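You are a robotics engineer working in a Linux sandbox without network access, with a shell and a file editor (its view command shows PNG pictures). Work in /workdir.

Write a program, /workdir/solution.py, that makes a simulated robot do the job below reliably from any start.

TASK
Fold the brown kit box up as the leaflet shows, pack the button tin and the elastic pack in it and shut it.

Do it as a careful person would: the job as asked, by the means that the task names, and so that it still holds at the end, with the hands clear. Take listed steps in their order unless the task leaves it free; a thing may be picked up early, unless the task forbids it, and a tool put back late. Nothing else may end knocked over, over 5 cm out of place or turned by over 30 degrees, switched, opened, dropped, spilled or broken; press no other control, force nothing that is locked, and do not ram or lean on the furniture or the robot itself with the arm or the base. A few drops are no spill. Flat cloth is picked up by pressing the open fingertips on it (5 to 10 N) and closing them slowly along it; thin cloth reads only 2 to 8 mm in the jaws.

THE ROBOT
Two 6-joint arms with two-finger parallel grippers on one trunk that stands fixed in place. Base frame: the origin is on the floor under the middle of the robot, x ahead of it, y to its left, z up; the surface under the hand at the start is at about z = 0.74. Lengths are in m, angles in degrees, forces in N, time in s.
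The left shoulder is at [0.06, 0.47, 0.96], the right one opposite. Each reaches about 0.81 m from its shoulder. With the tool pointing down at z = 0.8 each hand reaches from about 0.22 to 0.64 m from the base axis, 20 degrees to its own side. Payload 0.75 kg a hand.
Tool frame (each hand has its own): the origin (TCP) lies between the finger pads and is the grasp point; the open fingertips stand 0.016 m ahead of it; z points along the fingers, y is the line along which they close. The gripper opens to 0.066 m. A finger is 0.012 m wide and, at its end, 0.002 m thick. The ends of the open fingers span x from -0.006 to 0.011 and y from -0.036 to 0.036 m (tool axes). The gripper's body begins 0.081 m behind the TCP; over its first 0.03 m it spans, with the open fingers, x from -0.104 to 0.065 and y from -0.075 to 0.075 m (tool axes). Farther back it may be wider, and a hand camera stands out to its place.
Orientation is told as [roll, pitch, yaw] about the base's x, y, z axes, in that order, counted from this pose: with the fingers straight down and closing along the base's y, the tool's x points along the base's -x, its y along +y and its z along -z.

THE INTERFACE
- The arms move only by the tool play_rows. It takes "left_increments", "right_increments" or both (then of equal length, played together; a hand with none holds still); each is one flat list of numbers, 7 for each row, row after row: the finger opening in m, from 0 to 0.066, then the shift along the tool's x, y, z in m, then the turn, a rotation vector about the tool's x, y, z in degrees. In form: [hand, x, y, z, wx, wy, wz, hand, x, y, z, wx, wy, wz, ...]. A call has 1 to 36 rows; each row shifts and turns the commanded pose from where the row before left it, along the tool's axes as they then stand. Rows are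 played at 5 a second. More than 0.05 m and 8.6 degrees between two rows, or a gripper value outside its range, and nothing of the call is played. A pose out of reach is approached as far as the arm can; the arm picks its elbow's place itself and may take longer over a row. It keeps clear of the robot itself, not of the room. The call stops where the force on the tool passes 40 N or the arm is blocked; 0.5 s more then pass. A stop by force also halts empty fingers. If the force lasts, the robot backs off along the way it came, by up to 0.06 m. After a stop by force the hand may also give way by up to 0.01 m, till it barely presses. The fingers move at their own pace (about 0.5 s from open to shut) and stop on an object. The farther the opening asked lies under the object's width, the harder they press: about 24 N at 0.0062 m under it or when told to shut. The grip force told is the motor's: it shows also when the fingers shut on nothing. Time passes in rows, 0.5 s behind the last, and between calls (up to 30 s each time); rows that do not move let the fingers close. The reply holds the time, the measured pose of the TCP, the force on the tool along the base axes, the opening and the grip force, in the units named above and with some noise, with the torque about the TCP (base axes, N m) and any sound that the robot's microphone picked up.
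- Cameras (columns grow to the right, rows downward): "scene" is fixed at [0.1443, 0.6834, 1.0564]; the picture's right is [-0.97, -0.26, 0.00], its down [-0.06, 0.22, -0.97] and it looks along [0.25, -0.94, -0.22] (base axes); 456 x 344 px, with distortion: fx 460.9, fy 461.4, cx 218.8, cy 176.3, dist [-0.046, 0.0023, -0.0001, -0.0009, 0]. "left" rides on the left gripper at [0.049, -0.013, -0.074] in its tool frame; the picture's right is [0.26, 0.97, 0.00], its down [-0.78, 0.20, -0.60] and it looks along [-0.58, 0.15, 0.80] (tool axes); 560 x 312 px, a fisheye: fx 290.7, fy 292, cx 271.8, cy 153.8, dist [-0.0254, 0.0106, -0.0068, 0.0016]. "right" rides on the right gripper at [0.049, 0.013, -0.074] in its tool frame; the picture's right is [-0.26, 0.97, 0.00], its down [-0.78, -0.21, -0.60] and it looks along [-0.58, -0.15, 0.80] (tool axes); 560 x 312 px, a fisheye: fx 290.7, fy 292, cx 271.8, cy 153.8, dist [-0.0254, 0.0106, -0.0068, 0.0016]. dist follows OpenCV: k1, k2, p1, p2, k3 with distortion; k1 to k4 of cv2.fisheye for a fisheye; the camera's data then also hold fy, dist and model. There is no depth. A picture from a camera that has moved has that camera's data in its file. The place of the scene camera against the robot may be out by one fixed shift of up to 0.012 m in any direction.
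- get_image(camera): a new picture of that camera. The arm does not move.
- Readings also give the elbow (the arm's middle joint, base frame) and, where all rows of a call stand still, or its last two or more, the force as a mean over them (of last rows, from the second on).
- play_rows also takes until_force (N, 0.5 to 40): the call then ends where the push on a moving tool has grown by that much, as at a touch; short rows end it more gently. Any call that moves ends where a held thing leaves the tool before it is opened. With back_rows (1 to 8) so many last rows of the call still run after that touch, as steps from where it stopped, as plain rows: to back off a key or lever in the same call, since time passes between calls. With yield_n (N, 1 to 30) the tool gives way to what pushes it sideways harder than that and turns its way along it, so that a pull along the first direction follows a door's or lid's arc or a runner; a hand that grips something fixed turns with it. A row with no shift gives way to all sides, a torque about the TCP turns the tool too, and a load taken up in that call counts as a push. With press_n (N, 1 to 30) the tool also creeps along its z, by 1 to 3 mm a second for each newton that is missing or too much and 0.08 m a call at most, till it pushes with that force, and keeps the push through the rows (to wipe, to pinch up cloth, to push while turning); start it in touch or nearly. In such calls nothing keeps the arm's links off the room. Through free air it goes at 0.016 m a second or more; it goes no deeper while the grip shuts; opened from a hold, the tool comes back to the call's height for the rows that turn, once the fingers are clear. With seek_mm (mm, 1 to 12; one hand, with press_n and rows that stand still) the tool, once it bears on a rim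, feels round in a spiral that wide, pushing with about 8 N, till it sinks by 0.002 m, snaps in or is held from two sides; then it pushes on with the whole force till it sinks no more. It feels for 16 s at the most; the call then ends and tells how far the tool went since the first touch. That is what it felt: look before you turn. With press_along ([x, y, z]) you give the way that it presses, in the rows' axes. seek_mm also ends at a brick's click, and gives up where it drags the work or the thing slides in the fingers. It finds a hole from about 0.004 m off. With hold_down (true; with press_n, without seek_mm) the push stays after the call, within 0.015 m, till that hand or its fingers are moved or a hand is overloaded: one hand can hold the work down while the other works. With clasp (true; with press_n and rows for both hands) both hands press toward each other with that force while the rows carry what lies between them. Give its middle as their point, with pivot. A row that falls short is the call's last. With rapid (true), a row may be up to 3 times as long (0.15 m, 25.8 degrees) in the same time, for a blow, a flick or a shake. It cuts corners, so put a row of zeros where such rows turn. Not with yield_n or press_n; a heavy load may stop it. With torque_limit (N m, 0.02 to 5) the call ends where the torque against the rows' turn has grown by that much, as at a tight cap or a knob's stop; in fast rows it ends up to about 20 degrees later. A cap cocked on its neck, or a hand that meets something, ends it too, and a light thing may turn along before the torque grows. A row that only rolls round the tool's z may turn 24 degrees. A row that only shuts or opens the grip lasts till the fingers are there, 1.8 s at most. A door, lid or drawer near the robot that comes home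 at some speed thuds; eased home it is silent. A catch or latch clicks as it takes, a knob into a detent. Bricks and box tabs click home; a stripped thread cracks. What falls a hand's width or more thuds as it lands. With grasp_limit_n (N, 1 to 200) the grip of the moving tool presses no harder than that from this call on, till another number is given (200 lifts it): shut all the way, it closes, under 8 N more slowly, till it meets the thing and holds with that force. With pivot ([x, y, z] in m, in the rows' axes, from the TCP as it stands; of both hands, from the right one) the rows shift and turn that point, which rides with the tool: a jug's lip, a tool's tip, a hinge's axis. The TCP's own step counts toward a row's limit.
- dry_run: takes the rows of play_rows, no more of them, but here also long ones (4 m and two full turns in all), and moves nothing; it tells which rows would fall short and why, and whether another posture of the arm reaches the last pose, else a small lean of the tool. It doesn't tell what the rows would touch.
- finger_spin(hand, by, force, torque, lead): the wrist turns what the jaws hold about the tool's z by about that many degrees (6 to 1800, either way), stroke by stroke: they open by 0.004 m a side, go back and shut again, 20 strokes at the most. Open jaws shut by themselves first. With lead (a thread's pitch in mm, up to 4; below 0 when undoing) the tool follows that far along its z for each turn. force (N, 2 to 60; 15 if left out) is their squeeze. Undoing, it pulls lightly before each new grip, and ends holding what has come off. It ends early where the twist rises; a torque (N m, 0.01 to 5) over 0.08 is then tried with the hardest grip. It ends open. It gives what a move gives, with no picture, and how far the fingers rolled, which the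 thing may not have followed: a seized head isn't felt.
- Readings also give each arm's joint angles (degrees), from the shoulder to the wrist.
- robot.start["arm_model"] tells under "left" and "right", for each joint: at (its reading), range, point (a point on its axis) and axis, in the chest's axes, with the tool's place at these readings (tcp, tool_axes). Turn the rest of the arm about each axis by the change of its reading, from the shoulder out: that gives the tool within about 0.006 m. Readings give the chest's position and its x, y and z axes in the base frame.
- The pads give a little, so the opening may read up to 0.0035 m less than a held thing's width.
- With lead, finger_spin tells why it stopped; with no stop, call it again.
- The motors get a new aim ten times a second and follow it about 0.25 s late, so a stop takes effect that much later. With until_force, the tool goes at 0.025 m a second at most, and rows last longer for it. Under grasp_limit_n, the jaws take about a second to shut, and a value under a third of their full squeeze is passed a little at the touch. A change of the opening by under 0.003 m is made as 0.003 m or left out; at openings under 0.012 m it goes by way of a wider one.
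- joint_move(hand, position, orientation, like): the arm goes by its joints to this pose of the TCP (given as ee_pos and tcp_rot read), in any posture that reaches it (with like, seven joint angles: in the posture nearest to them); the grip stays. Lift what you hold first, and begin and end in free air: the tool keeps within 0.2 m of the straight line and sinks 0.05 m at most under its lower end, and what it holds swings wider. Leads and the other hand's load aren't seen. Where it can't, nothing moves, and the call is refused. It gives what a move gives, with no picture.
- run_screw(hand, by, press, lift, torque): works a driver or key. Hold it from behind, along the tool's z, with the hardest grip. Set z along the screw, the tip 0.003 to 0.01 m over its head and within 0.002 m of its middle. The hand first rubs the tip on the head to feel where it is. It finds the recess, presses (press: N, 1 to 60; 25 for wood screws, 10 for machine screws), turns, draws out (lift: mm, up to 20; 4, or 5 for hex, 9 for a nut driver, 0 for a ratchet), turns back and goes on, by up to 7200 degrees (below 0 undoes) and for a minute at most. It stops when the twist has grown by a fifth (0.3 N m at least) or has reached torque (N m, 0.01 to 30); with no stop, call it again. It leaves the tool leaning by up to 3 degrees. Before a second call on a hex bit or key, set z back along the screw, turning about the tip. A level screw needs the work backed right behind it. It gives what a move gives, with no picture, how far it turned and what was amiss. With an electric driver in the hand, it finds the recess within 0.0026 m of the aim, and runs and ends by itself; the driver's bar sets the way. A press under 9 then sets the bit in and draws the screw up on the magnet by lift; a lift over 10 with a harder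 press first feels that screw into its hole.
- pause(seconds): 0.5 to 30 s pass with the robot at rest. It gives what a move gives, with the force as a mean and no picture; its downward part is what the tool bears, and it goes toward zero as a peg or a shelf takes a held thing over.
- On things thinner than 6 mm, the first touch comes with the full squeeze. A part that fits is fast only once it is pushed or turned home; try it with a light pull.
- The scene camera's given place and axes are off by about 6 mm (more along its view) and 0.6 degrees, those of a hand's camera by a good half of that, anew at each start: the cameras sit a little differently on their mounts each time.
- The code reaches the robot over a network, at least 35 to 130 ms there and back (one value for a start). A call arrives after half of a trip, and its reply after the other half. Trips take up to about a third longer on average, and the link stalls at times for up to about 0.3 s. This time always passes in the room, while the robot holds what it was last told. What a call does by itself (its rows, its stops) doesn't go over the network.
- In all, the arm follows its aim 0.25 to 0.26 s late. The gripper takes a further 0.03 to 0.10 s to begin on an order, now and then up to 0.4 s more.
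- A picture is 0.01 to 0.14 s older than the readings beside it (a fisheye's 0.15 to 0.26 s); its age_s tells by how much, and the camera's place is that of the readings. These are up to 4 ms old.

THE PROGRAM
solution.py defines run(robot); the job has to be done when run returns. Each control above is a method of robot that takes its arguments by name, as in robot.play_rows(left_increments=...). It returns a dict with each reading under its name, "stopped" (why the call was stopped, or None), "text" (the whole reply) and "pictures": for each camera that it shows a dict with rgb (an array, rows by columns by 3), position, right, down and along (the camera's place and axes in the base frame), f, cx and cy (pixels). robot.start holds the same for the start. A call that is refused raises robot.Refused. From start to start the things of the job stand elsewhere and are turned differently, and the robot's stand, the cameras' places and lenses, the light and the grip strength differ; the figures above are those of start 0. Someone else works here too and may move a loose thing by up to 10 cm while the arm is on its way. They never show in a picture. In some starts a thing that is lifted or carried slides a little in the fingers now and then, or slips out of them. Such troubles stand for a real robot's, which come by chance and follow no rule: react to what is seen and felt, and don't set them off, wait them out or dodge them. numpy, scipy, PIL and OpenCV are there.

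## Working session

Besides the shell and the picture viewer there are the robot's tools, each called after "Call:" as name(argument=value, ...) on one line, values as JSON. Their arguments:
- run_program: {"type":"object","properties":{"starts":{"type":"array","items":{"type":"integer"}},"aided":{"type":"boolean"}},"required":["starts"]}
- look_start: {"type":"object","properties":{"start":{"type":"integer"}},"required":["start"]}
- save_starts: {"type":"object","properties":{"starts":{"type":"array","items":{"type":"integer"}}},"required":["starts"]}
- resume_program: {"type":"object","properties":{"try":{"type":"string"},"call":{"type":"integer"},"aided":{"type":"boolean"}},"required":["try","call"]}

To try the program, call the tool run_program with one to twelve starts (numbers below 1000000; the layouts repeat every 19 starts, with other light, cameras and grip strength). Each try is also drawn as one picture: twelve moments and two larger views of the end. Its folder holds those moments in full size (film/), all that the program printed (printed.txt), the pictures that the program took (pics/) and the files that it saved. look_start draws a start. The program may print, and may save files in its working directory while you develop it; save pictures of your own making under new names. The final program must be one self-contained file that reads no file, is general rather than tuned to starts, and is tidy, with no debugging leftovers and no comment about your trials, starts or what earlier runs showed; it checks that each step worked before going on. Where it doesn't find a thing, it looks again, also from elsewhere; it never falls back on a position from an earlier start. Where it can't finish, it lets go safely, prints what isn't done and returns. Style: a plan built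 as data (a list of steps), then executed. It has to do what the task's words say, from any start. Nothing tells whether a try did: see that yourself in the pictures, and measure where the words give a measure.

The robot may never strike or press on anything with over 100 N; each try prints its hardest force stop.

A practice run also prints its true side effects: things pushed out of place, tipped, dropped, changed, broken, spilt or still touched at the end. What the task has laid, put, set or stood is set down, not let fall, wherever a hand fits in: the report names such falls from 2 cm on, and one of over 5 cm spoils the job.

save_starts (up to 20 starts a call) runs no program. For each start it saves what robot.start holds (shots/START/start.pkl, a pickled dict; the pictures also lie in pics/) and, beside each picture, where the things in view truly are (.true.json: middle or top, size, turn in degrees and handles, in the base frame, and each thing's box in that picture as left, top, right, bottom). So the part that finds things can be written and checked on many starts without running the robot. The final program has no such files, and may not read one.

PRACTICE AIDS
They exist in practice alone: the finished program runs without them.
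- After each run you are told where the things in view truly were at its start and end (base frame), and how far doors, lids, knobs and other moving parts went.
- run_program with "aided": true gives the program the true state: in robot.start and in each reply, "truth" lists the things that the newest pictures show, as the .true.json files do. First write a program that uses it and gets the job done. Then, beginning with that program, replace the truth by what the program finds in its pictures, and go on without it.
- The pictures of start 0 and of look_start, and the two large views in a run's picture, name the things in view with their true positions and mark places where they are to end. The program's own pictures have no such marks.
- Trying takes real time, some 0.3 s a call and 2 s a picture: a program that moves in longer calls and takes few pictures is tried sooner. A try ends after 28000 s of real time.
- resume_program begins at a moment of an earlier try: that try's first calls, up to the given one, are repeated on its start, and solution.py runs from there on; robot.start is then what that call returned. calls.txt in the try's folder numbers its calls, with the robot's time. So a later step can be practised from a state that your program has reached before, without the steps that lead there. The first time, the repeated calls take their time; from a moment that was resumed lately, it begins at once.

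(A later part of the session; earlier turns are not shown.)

View /workdir/v/a.png

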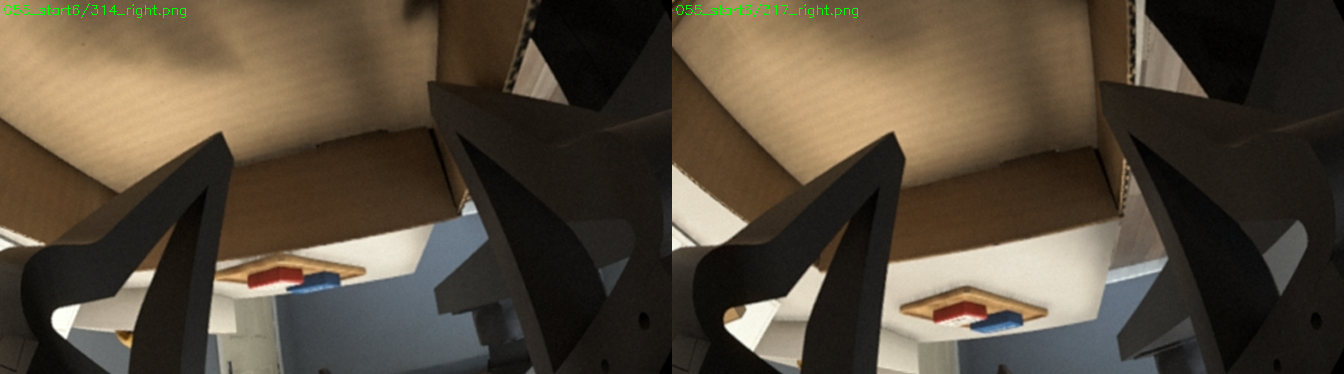

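```bash
cd /workdir; ls dev runs | head -120
```

```text
dev:
base0.py
box.py
cal_out.pkl
cam0.py
e1.py
e10.py
e11.py
e12.py
e13.py
e14.py
e15.py
e16.py
e17.py
e2.py
e3.py
e4.py
e5.py
e6.py
e7.py
e8.py
e9.py
e_cal.py
e_lag.py
e_sag.py
kin.py
last.sh
lg.sh
lib.py
mk.sh
mock.py
mont.py
reach.py
sagS.pkl
state.py
steps.py
t_cal.py
t_err.py
t_fing.py
t_lag.py
t_lay.py
t_sag.py
t_sag2.py
t_templ.py
vis.py
x.sh
xr.sh

runs:
002_start18
003_start3
004_start3
005_start1
005_start12
005_start25
006_start1
007_start12
008_start3
009_start3
010_start3
011_start3
012_start3
013_start3
013_start41
014_start3
015_start3
016_start3
017_start3
018_start3
019_start3
020_start3
021_start3
022_start3
023_start3
024_start6
025_start6
026_start6
027_start6
028_start6
029_start6
030_start6
031_start6
032_start6
033_start6
034_start6
035_start6
036_start6
037_start6
038_start6
039_start6
040_start6
041_start6
042_start6
043_start6
044_start6
045_start6
046_start6
047_start6
048_start6
049_start6
050_start6
051_start6
052_start6
053_start6
054_start6
055_start6
```

```bash
cd /workdir; cat dev/lib.py
```

```text
import numpy as np, cv2, pickle, json
from cam0 import *
from vis import *
from kin import *
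np.set_printoptions(precision=1, suppress=True, linewidth=200)
LOG=open('log.txt','w')
def log(*a): LOG.write(' '.join(' '.join(str(x) for x in a).split()).replace('[ ','[')+'\n'); LOG.flush()
def rvec(R): return cv2.Rodrigues(R)[0].ravel()
TIP=np.array([0.0023,0,0.016])
KP=np.array([150,265,227,60,37,10.])
BAND=np.radians([.31,.55,.46,.17,.12,.27])
SAG=np.array([[0,0,0,0],[5.5,4.3,.6,0],[0,2.85,5.7,-1],[0,0,8.7,.8],[0,0,3.5,1.75],[0,0,0,0]])/1000
def sag(h,q):
    p,R,ax,pt=fk(h,q,True); V=np.array([pt[2]-pt[0],pt[3]-pt[2],R[:,2]*.1,R[:,0]*.1])
    return (SAG*(ax@np.cross(V,[0,0,9.81]).T)).sum(1)
def aim(lean,toward,cam):
    """fingers lean (deg from straight down) pointing toward azimuth; tool x toward azimuth cam (deg in box frame, 0=+u, 90=+v)"""
    t=np.radians(toward)
    return rotm(np.radians(lean)*np.array([np.sin(t),-np.cos(t),0]))@Rz(np.radians(cam+180))@R0
def at(p,R,g,side):
    """middle tip position that puts the finger on tool side `side` (+-1) at p"""
    return np.array(p,float)-R[:,1]*side*g/2
class Hand:
    def __init__(s,W,name):
        s.W,s.name,s.robot=W,name,W.robot; st=s.robot.start
        s.q=qread(name,st[name+'_joint angles']); s.read(st)
        s.p,s.R=fk(name,s.q+sag(name,s.q)); s.R=R0.copy(); s.slow=np.zeros(6); s.fast=np.zeros(6); s.dir=np.zeros(6); s.g=st[name+'_opening']; s.qd=s.q.copy(); s.comp=np.zeros(6); s.F=np.zeros(3)
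        s.x=np.zeros(9); s.P=np.diag(np.r_[np.radians([.7,.7,.7,2.5,2,1.5]),.004,.004,.002]**2); s.loc=np.zeros(3)
    def mount(s,c):
        p,R=fk(s.name,s.q); sg=-1 if s.name=='left' else 1
        s.o0=R.T@(c['position']-p); s.A0=axes(c)@R; u,_,vt=np.linalg.svd(s.A0); s.A0=u@vt
        s.o,s.A,n=fit_fingers(c,s.o0,s.A0,s.g)
    def read(s,r):
        n=s.name; s.q=ik(n,np.array(r[n+'_ee_pos']),rpy(*r[n+'_tcp_rot']),qread(n,r[n+'_joint angles'])); s.f=np.array(r[n+'_ft_force']); s.open=r[n+'_opening']
    def true(s,q=None):
        p,R=fk(s.name,(s.q if q is None else q)+s.x[:6]); return p+s.x[6:]+s.loc,R
    def tip(s,q=None):
        p,R=s.true(q); Rb,tb=s.W.B; return Rb.T@(p+R@TIP-tb)*1000,Rb.T@R
    def emit(s,rows,g):
        Rb,tb=s.W.B
        p,R,ax,pt=fk(s.name,s.qd,True); s.qc=s.qd+sag(s.name,s.qd)+s.slow+s.fast+s.dir*BAND+np.cross(ax,p+R@TIP-pt)@(Rb@s.F)/KP; p,R=fk(s.name,s.qc)
        n=max(1,int(np.ceil(max(np.linalg.norm(p-s.p)/0.048,np.degrees(np.linalg.norm(rvec(s.R.T@R)))/8.4))))
        rv=rvec(s.R.T@R)/n; d=(p-s.p)/n
        for i in range(n): rows.append([g,*(s.R.T@d),*np.degrees(rv)]); s.R=s.R@rotm(rv)
        s.p,s.R=p,R
    def plan(s,way,speed=150,turn=35,ff=1,push=None):
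        """way: list of (tip mm, R or None, opening mm or None) in box frame"""
        Rb,tb=s.W.B; t0,Ra=s.tip(s.qd); rows=[]; g=s.g
        for i,w in enumerate(way):
            t1=np.array(w[0],float); R1=Ra if len(w)<2 or w[1] is None else w[1]
            if len(w)>2 and w[2] is not None: g=w[2]/1000
            R=Rb@R1; q0=s.qd+s.x[:6]; q1=ik(s.name,Rb@t1/1000+tb-R@TIP-s.x[6:]-s.loc,R,np.array([0,0,0,0,1.5,0]),True)
            ro=np.degrees(np.linalg.norm(rvec(Ra.T@R1)))
            T=max(np.linalg.norm(t1-t0)/speed,ro/turn,np.degrees(np.abs(q1-q0)[3:].max())/max(75,turn)); n=max(1,int(np.ceil(T*5-0.01)))
            ks=list(np.arange(1,n+1)/n)
            if i==len(way)-1 and max(np.linalg.norm(t1-t0)/n/6,ro/n/2)>1: ks=ks[:-1]+[1-.45/n,1-.17/n,1-.05/n,1]
            Fa=s.F; Fb=np.array(w[3],float) if len(w)>3 else Fa
            for k in ks:
                s.F=Fa+(Fb-Fa)*k
                q=q0+(q1-q0)*k; want=Rb@(t0+(t1-t0)*k)/1000+tb-s.x[6:]-s.loc
                for it in range(5):
                    p,R,ax,pt=fk(s.name,q,True); p=p+R@TIP; J=np.cross(ax[:3],p-pt[:3]).T; q[:3]+=np.linalg.solve(J.T@J+1e-5*np.eye(3),J.T@(want-p))
                q=q-s.x[:6]
                if (q<LIM[:,0]).any() or (q>LIM[:,1]).any() or q[2]<0.45 or q[4]<.15: log('LIMIT',s.name,np.degrees(q),t1); raise SystemExit
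                s.dir=np.clip(s.dir+(q-s.qd)/np.radians(.05),-1,1); s.fast*=np.exp(-np.abs(q-s.qd).max()/.15); s.qd=q; s.emit(rows,g)
            t0,Ra=t1,R1
        s.g=g
        if push is not None:
            F0=s.F
            for k in (1,2,3): s.F=F0+(np.array(push)-F0)*k/3; s.emit(rows,g)
        return rows
    def settle(s,tol):
        for i in range(6):
            e=s.tip()[0]-s.tip(s.qd)[0]; dq=s.qd-s.q
            if np.linalg.norm(e)<tol: break
            sg=np.sign(dq); act=np.abs(dq)*[.45,.45,.35,.2,.2,.02]>.0002
            same=act&(sg*s.dir>.9); rev=act&~same
            s.fast+=np.where(act,dq,0)-np.where(rev,.25*sg*BAND,0); s.dir=np.where(act,sg,s.dir)
            rows=[]; s.emit(rows,s.g); s.W.play({s.name:rows},free=False)
    def go(s,*way,tag='',speed=150,turn=35,ff=1,push=None,tol=None,**kw):
        r=s.W.play({s.name:s.plan(way,speed,turn,ff,push)},free=bool(tol),**kw)
        if r['stopped']: r=s.W.play({s.name:s.plan(way[-1:],speed,turn,ff,push)})
        if tol:
            s.learn(); s.settle(tol)
        s.W.report(tag,s); return r
    def sync(h): h.p,h.R=fk(h.name,h.q+sag(h.name,h.q)+h.slow); h.qd=h.q.copy(); h.dir[:]=0; h.fast[:]=0; h.F=np.zeros(3)
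    def learn(s):
        d=.25*np.clip(s.qd-s.q+s.fast,-.01,.01); s.slow+=d; s.fast-=d
    def look(s,fit=True):
        c=s.W.pic(s.name)
        if not fit: return
        Rb,tb=s.W.B; p,R=s.true(); At=s.A@R.T; eye=p+R@s.o; dbg={}
        Rc,tc,n,m=fit_flat(c,At@Rb,At@(tb-eye),radii=(30,18,10,5,3,3),dbg=dbg)
        eye=Rb@(-Rc.T@tc)+tb; Rt=(Rc@Rb.T).T@s.A; pt=eye-Rt@s.o
        s.loc[:]=0; p,R,ax,pts=fk(s.name,s.q+s.x[:6],True)
        J=np.r_[np.c_[np.cross(ax,p-pts).T,np.eye(3)],np.c_[ax.T,np.zeros((3,3))]]
        y=np.r_[pt-p-s.x[6:],rvec(Rt@R.T)]; N=np.diag(np.r_[[.0012]*3,[.005]*3]**2)
        if n>40:
            K=s.P@J.T@np.linalg.inv(J@s.P@J.T+N); s.x=s.x+K@y; s.P=s.P-K@J@s.P
        log('look',s.name,n,round(m,2),'innov',y[:3]*1000,np.degrees(y[3:]),'x',np.degrees(s.x[:6]),s.x[6:]*1000)
NAMES={'left side':'sL','right side':'sR','left front ear':'feL','right front ear':'feR','left back ear':'beL','right back ear':'beR','front wall':'F','wall top':'T','inner wall':'I','back wall':'B','lid':'Lid','left lid wing':'wL','right lid wing':'wR','lid flap':'Fl'}
class World:
    def __init__(s,robot):
        s.robot=robot; s.truth=robot.start['truth']; s.ang={}; s.pics=[]; s.lag=[]; s.n=0; s.cps={}
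        if 'STATE' in globals():
            d=pickle.loads(bytes.fromhex(STATE)); s.B=d['B']; s.n=d['n']; s.ang=d['ang']; s.L,s.R=Hand.__new__(Hand),Hand.__new__(Hand)
            for h,k in ((s.L,'L'),(s.R,'R')): h.__dict__.update(d[k]); h.W,h.robot=s,robot
            return
        s.B=box_pose(s.truth)
        s.L,s.R=Hand(s,'left'),Hand(s,'right'); s.pics=[]; s.lag=[]
        for h in (s.L,s.R):
            if h.name in robot.start['pictures']: h.mount(robot.start['pictures'][h.name])
    def play(s,rows,free=False,**kw):
        n=max(map(len,rows.values()))
        for r in rows.values(): r+=[[r[-1][0]]+[0]*6]*(n-len(r))
        for i in range(0,n,36):
            if n>2:
                s.n+=1; tx=s.robot.dry_run(**{h+'_increments':[float(x) for row in v[i:i+36] for x in row] for h,v in rows.items()})['text']
                if 'short' in tx: log('SHORT',tx[:40],tx[tx.find('('):][:100]); raise SystemExit
            s.n+=1; r=s.robot.play_rows(**{h+'_increments':[float(x) for row in v[i:i+36] for x in row] for h,v in rows.items()},**kw)
            q0={h.name:h.q for h in (s.L,s.R)}; s.L.read(r); s.R.read(r); s.last=r; s.lag+=[dict(h=h.name,q0=q0[h.name],q=h.q,qc=h.qc,qd=h.qd,F=h.F,free=free,dir=h.dir,f=h.f,m=r[h.name+'_moment'],n=n) for h in (s.L,s.R) if h.name in rows and i+36>=n]; s.truth=r['truth']
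            for l in r['text'].split('\n'):
                if any(k in l for k in('click','thud','sound','heard','microph')): log('HEARD',l[:150])
            if r['stopped']:
                log('STOP',r['stopped'][:70]); again={}
                for h in (s.L,s.R):
                    F=h.F; h.sync()
                    if h.name not in rows and F.any(): again[h.name]=h.plan([h.tip()],push=F)
                if again: s.play(again)
                if 'limit' in r['stopped']: raise SystemExit
                break
        return r
    def both(s,l,r,tag='',**kw):
        s.play({'left':s.L.plan(l,**kw),'right':s.R.plan(r,**kw)},free=True); s.L.learn(); s.R.learn(); s.report(tag,s.L,s.R)
    def pic(s,c):
        s.n+=1; r=s.robot.get_image(camera=c); s.truth=r['truth']; p=r['pictures'][c]
        s.pics.append(dict(cam=c,pic=p,truth=s.truth,B=s.B,hands={h.name:dict(q=h.q,x=h.x,o=h.o,A=h.A,g=h.open) for h in (s.L,s.R)})); return p
    def state(s):
        new={NAMES[t['name'][14:]]:t['now'] for t in s.truth if 'now' in t}; s.ang.update(new)
        b=[t for t in s.truth if t['name']=='brown kit box']
        if b:
            Rb,tb=box_pose(s.truth); d=s.B[0].T@(tb-s.B[1])*1000
            bs='box %.0f %.0f z%.0f y%.0f t%.0f'%(d[0],d[1],b[0]['centre'][2]*1000-741,np.degrees(rvec(s.B[0].T@Rb)[2]),b[0].get('tilt',0))
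        else: bs=''
        return bs+' '+' '.join('%s=%.0f'%(k,v) for k,v in sorted(new.items()) if abs(v)>0.5)
    def report(s,tag,*hs):
        if not tag: s.state(); return
        ex=[l for l in s.last['text'].split('\n') if 'sound' in l or 'heard' in l or 'click' in l]
        log(tag.ljust(6),' '.join('%s%s e%s f%s m%s'%(h.name[0],h.tip()[0].round(0).astype(int),(h.tip()[0]-h.tip(h.qd)[0]).round(0).astype(int),h.f.round(0).astype(int),(np.array(s.last[h.name+'_moment'])*100).round().astype(int)) for h in hs),s.state(),*ex)
    def cp(s,name):
        s.wait(0.5,name); f=lambda h:{k:v for k,v in h.__dict__.items() if k not in('W','robot')}
        s.cps[name]=dict(B=s.B,n=s.n,ang=s.ang,L=f(s.L),R=f(s.R)); open('cp_%s.txt'%name,'w').write(pickle.dumps(s.cps[name]).hex()); log('CP',name,s.n)
    def rebox(s,*xy): s.B=box_pose(s.truth)
    def wait(s,t,tag='wait'):
        s.n+=1; s.last=s.robot.pause(seconds=t); s.truth=s.last['truth']; s.L.read(s.last); s.R.read(s.last); s.report(tag)
    def calibrate(s):
        L,R=s.L,s.R
        s.both([((-60,330,200),aim(0,0,180),66)],[((-30,-60,200),aim(0,0,180))]); R.look()
        R.go(((-30,-40,130),aim(20,120,-90)),tol=9); R.look()
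        R.go(((-60,-40,130),aim(25,0,-130)),tol=9); R.look()
        s.both([((-30,60,150),aim(25,-90,180))],[((-50,-260,170),aim(0,0,-120))]); L.look()
        L.go(((-20,20,130),aim(30,-70,90)),tol=9); L.look()
    def save(s): pickle.dump(s.pics,open('pics.pkl','wb')); pickle.dump(s.lag,open('lag.pkl','wb'))

def about(p,R,piv,axis,deg):
    M=rotm(np.array(axis,float)*np.radians(deg)); piv=np.array(piv,float)
    return piv+M@(np.array(p,float)-piv),M@R
```

```bash
cd /workdir; cat dev/box.py; cat dev/steps.py
```

```text
def frame(name,ang):
    """(R,t): flat coordinates of a panel -> box frame"""
    par,pt,ax,_=PANELS[name]
    if par is None: return np.eye(3),np.zeros(3)
    R,t=frame(par,ang); M=rotm(np.radians(ang.get(name,0))*np.array([*ax,0.])); p=np.array([*pt,HALF])
    return R@M,t+R@(p-M@p)
def spot(name,ang,u,v,w=0):
    R,t=frame(name,ang); return R@[u,v,w]+t,R
def finger(g,side,depth):
    return np.array([(x,side*(g/2+y),-d) for d in (0,depth) for x in (-4.9-.364*d,4.9+.23*d) for y in (.087*d,2+.364*d)])
def touch(p,n,R,g,side,depth,bite=0):
    """middle tip so that finger `side` lies against the plane (p, outward normal n), its tip beside p"""
    V=(finger(g,side,depth) if g>3 else np.r_[finger(g,1,depth),finger(g,-1,depth)])@R.T; m=p-R[:,1]*side*g/2
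    return m+n*(((p-m-V)@n).max()-bite)
LONG={'sL':'sideL','sR':'sideR','feL':'fearL','feR':'fearR','beL':'bearL','beR':'bearR','F':'front','T':'top','I':'inner','B':'back','Lid':'lid','wL':'wingL','wR':'wingR','Fl':'flap'}
def angles(W): return {LONG[k]:v for k,v in W.ang.items()}
def press(h,p,A,g,f,tag='press'):
    p=np.array(p,float); h.go((p+[0,0,12],A,g),speed=120); h.go((p,),speed=30,push=(0,0,-f))
    h.loc=h.loc+[0,0,(2-h.tip()[0][2])/1000]; h.go((p*[1,1,0]+[0,0,2],),tag=tag)
def unpress(h,up=60,back=(0,0)):
    t=h.tip(h.qd)[0]; h.W.play({h.name:h.plan([(t,)],push=(0,0,0))+h.plan([(t+[0,0,15],),(t+[*back,up],)])})
def carry(W,h,x,y,yaw=0,lift=4):
    Rb,tb=W.B; t,A=h.tip(); a=Rb.T@(np.array([x,y,.74])-tb)*1000; rv=rvec(Rb.T@Rz(np.radians(yaw))); up=np.array([0,0,lift])
    h.go((t+up,A),*[(a*k+rotm(rv*k)@t+up,rotm(rv*k)@A) for k in (.5,1)],(a+rotm(rv)@t,),speed=70,turn=20,tag='carry')
    W.rebox(); log('at',W.B[1]*1000,np.degrees(rvec(W.B[0])[2]),'open',h.open)

def lay(name,ang,u,v,A,g=0,side=0,bite=0):
    """middle tip so that the finger (side 0: both) lies against the panel's outer face with its tip over (u, v)"""
    R,t=frame(name,ang); d=np.repeat(np.arange(0,70,2.),10); k=np.tile(np.repeat(np.linspace(0,1,5),2),35); o=np.tile([0,1],175)
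    P=np.concatenate([np.c_[(-4.9-.364*d)*(1-k)+(4.9+.23*d)*k,sd*(g/2+np.where(o,2+.364*d,.087*d)),-d] for sd in ((side,) if side else (-1,1))])
    m=np.array([u,v,0.])-R.T@A[:,1]*side*g/2; Q=m+P@(R.T@A).T; poly=np.float32(PANELS[name][3])
    ins=np.array([cv2.pointPolygonTest(poly,(float(a),float(b)),False)>=0 for a,b in Q[:,:2]])
    m[2]-=Q[ins,2].max()-bite
    return R@m+t
def hold(h,p=None):
    p0,A={'left':((0,55,3),aim(40,-75,90)),'right':((0,-50,3),aim(40,85,180))}[h.name]; p=p0 if p is None else (*p,3)
    h.go((np.array(p)-A[:,2]*40+[0,0,50],A,0)); press(h,p,A,0,22 if h.name=="left" else 15,'hold')
def gripside(W,s,v,lean=0):
    R=W.R; n='side'+'RL'[s>0]; a=angles(W)[n]; p,M=spot(n,{n:a},127*s,v,1.5); A=rotm(np.radians([0,s*min(90-a,10)*.5,0]))@aim(lean,90,-90)
    R.go((p-A[:,2]*50,A,34),(p,),(p,),(p,),(p,),(p,A,0),(p,),(p,),tag='grip'); log('open',R.open); assert R.open>.0005
def letgo(h,g=30,d=50):
    t,A=h.tip(); h.go((t,A,g),(t,),(t,),(t-A[:,2]*d,),tag='off')
def fork(u,v,w,lean,g,az=-90):
    A=aim(lean,az,az-90); return at((u,v,w),A,g,np.sign(A[1,1])),A,g

pol=lambda r,a,c=(86.6,1.5):(c[0]+r*np.cos(np.radians(a)),c[1]+r*np.sin(np.radians(a)))
def pinch(W,s):
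    R=W.R; u=118.5*s; T=lambda a:aim(a,90+90*s,-90); R.loc[:]=0
    R.go(((u,-105,80),T(2.5),62)); R.go(((u,-105,10),),speed=100,tol=2.5)
    p=(u,-105,2); R.go((p,),speed=30,push=(0,0,-12),tag='down')
    R.go(*[(p,T(2.5),g) for g in (58.9,55.8,52.7,49.6,46.5) for k in range(2)],(p,T(1.5)),(p,T(.3)),(p,),*[(p,None,g) for g in (43.4,43.4,43.4,40.3,40.3,40.3,37.2,37.2,0,0)],tag='slit'); log('open',R.open)
    assert .04<R.open<.045
    R.go(R.tip(),push=(0,0,0))
def tilt(W,s):
    R=W.R; p0,A=R.tip(); f=lambda a:about(p0,A,(p0[0]-25.2*s,0,p0[2]+2.5),(0,-s,0),a)
    R.go(*[f(a) for a in range(5,51,5)],tag='a50',turn=30)
    p,Rr=f(50); R.go((p,Rr,46),(p,Rr,46),(p-Rr[:,2]*20+[0,0,12],),tag='away')
def over(W,s,top=150):
    R=W.R; n='side'+'RL'[s>0]; A=aim(30,90,-90); sd=np.sign(A[0,1])*s
    def f(a,k=1,g=46):
        e,M=spot(n,{n:a},s*145.5,-20); F=M[:,2]*k*(6+max(0,a-132)*.3)
        if a<=90: return touch(e-[0,0,12],np.array([s,0,0.]),A,g,sd,12,0),A,g,F*[1,1,.5]
        e,M=spot(n,{n:a},s*134,-20); return at(e-M[:,2]*(a>105)*1.5,A,g,sd),A,g,F
    a0=f(20)[0]+[9*s,0,2]; R.go((R.tip()[0]*[1,1,0]+[0,0,85],))
    R.go((a0+[0,0,70],A,46),(a0,),tag="out")
    R.go(f(20,0),*[f(a) for a in (30,40,50,60,75,90,105,120,130,140,top)],speed=60,tag='top')
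    W.wait(10)
    R.go(f(135,.6),f(120,.4),f(105,.2),f(91,0),f(70,0),(f(70)[0]+[0,0,35],),speed=100,tag='back')
def shift(W,x,y):
    gripside(W,1,-50); carry(W,W.R,x,y); letgo(W.R); W.rebox()
def ear(W,s,e,top=146):
    h=W.L if e>0 else W.R; A=aim(42,-82 if s>0 else -100,90) if e>0 else aim(45,90,-90); sd=int(np.sign(A[0,1])*s); g=56
    n=('fear' if e>0 else 'bear')+'RL'[s>0]; ang=angles(W)
    f=lambda a,bite=2:(lay(n,{**ang,n:a},s*109,e*(83.2+(45 if a<60 else 40)),A,g,sd,bite=bite),)
    a0=at((s*(104+56*np.sin(np.radians(10-min(ang[n],-10)))),e*116,12),A,g,sd)
    h.go((a0+[0,20*e,60],A,g)); h.go((a0+[0,15*e,15],),(a0,),speed=100,tag='a0')
    h.go((at((s*110,e*119,12),A,g,sd),),*[f(a) for a in (0,15,30,45)],tag='e45',speed=70)
    h.go(*[f(a) for a in (60,75,90,105,120,135,top)],tag='ear',speed=70)
    W.wait(2)
    h.go(f(125),f(105),f(85),f(68),(f(68)[0]+[0,10*e,55],),tag='back',speed=100); assert angles(W)[n]>60
def side(lam,sw): return rotm(np.radians([-lam,0,0]))@aim(sw,0,180)
def crease(W):
    L,R=W.L,W.R; u=-45
    gripside(W,-1,45); t,A=R.tip(); R.go((t+[5,0,45],),speed=60,tag='lift')
    def fk_(v,w,g,lam=48): A=side(lam,0); return at((u,v,w),A,g,1),A,g
    L.go(fk_(205,12,44),fk_(165,11,44),speed=80,tag='under')
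    R.go((t+[0,0,20],),speed=60,tag='lower')
    L.go(fk_(150,10,40),fk_(143,11,26),fk_(137,12,13),*[fk_(133,13,0)]*3,speed=40,tag='shut'); log('open',L.open)
    letgo(R); R.go(((-40,-80,90),aim(40,85,180),0))
    Rb,tb=W.B; d=Rb.T@(np.array([.35,-.14,.74])-tb)*1000
    def st(k): return np.array([u,133,5])+d*k,side(48-58*k,18*k)
    L.go(st(0),push=(0,0,-4),tag='press')
    for ks in ((.15,.3),(.45,.6),(.8,1)): L.go(*[st(k) for k in ks],speed=40,turn=25,tag='k%.1f'%ks[-1])
    W.wait(2); W.rebox(.35,-.14); hold(R,(-20,-20)); W.rebox()
def lift(W):
    L=W.L; t,A=L.tip(); u=t[0]; log('depth',t)
    L.go((t,A),push=(0,0,0))
    f=lambda F:(np.array([u,*pol(48,F)]),side(-5,18))
    L.go(*[f(F) for F in (10,20,30,40,50,58)],speed=50,tag='F60'); W.wait(1)
    L.go(f(45),(*f(35),30),(f(35)[0]+[0,15,65],),tag='off')
def straddle(u,F,T,I,lam,N=0,g=None,d=9,bite=1,gap=0,dn=0):
    A=side(lam,15-.5*max(0,lam-10)); e=spot('inner',dict(front=F,top=T,inner=I),u,187.5,0)[0]
    psi=np.radians(F+T+I); t=np.array([0,np.cos(psi),np.sin(psi)]); n=np.array([0,t[2],-t[1]]); p=e-d*t+n*(2*max(0,t[2])-bite)
    o,M=spot('front',dict(front=F),u,100,-gap)
    if g is None: g=(o-p)@M[:,2]/(A[:,1]@M[:,2])
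    return at(p,A,g,-1),A,g,-n*N-[0,0,dn]
def roll(W):
    L=W.L; u=-20; pl=lambda *a,**k:straddle(u,*a,**k)
    def pp(r,a,lam,g): A=side(lam,15-1.0*max(0,lam-10)); return at((u,*pol(r,a)),A,g,-1),A,g
    L.go(pp(115,45,35,20),pp(75,17,35,20),pp(56,17,35,20),speed=100,tag='in')
    L.go(*[pp(47,a,35-a*.16,20+a*.25) for a in (25,40,55,70,84)],speed=60,tag='F80'); W.wait(2)
    L.go(pp(47,65,22,40),pp(50,50,22,45),pp(70,47,22,45),speed=100,tag='free')
    L.go(pl(42,46,2,24,0,58,bite=-4),pl(52,52,3,26,1,58),pl(61,60,4,28,2,58),pl(70,70,6,30,4,58),speed=60,tag='J75')
    L.go(pl(73,82,8,26,5,58),pl(73,94,14,24,8,58),speed=60,tag='seat'); W.wait(2)
    L.go(pl(76,86,8,24,5,58),pl(82,80,6,24,5,58),pl(88,78,6,24,5,58),speed=60,tag='F88')
    for F,T,I,lam,N in ((89,88,12,22,7),(89,90,30,17,7),(89,90,50,10,4)):
        L.go(pl(F,T,I,lam,N,gap=5),speed=60,tag='I%d'%I); assert W.ang['F']>60; log(L.open)
    A=side(0,15); c=lambda g:((u,88.5-g/2,19),A,g,(0,0,0))
    L.go(c(26),c(20),tag='g20'); L.go(c(15),c(11),tag='g11'); L.go((*c(9)[:2],0),c(9)[:1],c(9)[:1],tag='shut'); log(L.open)
```

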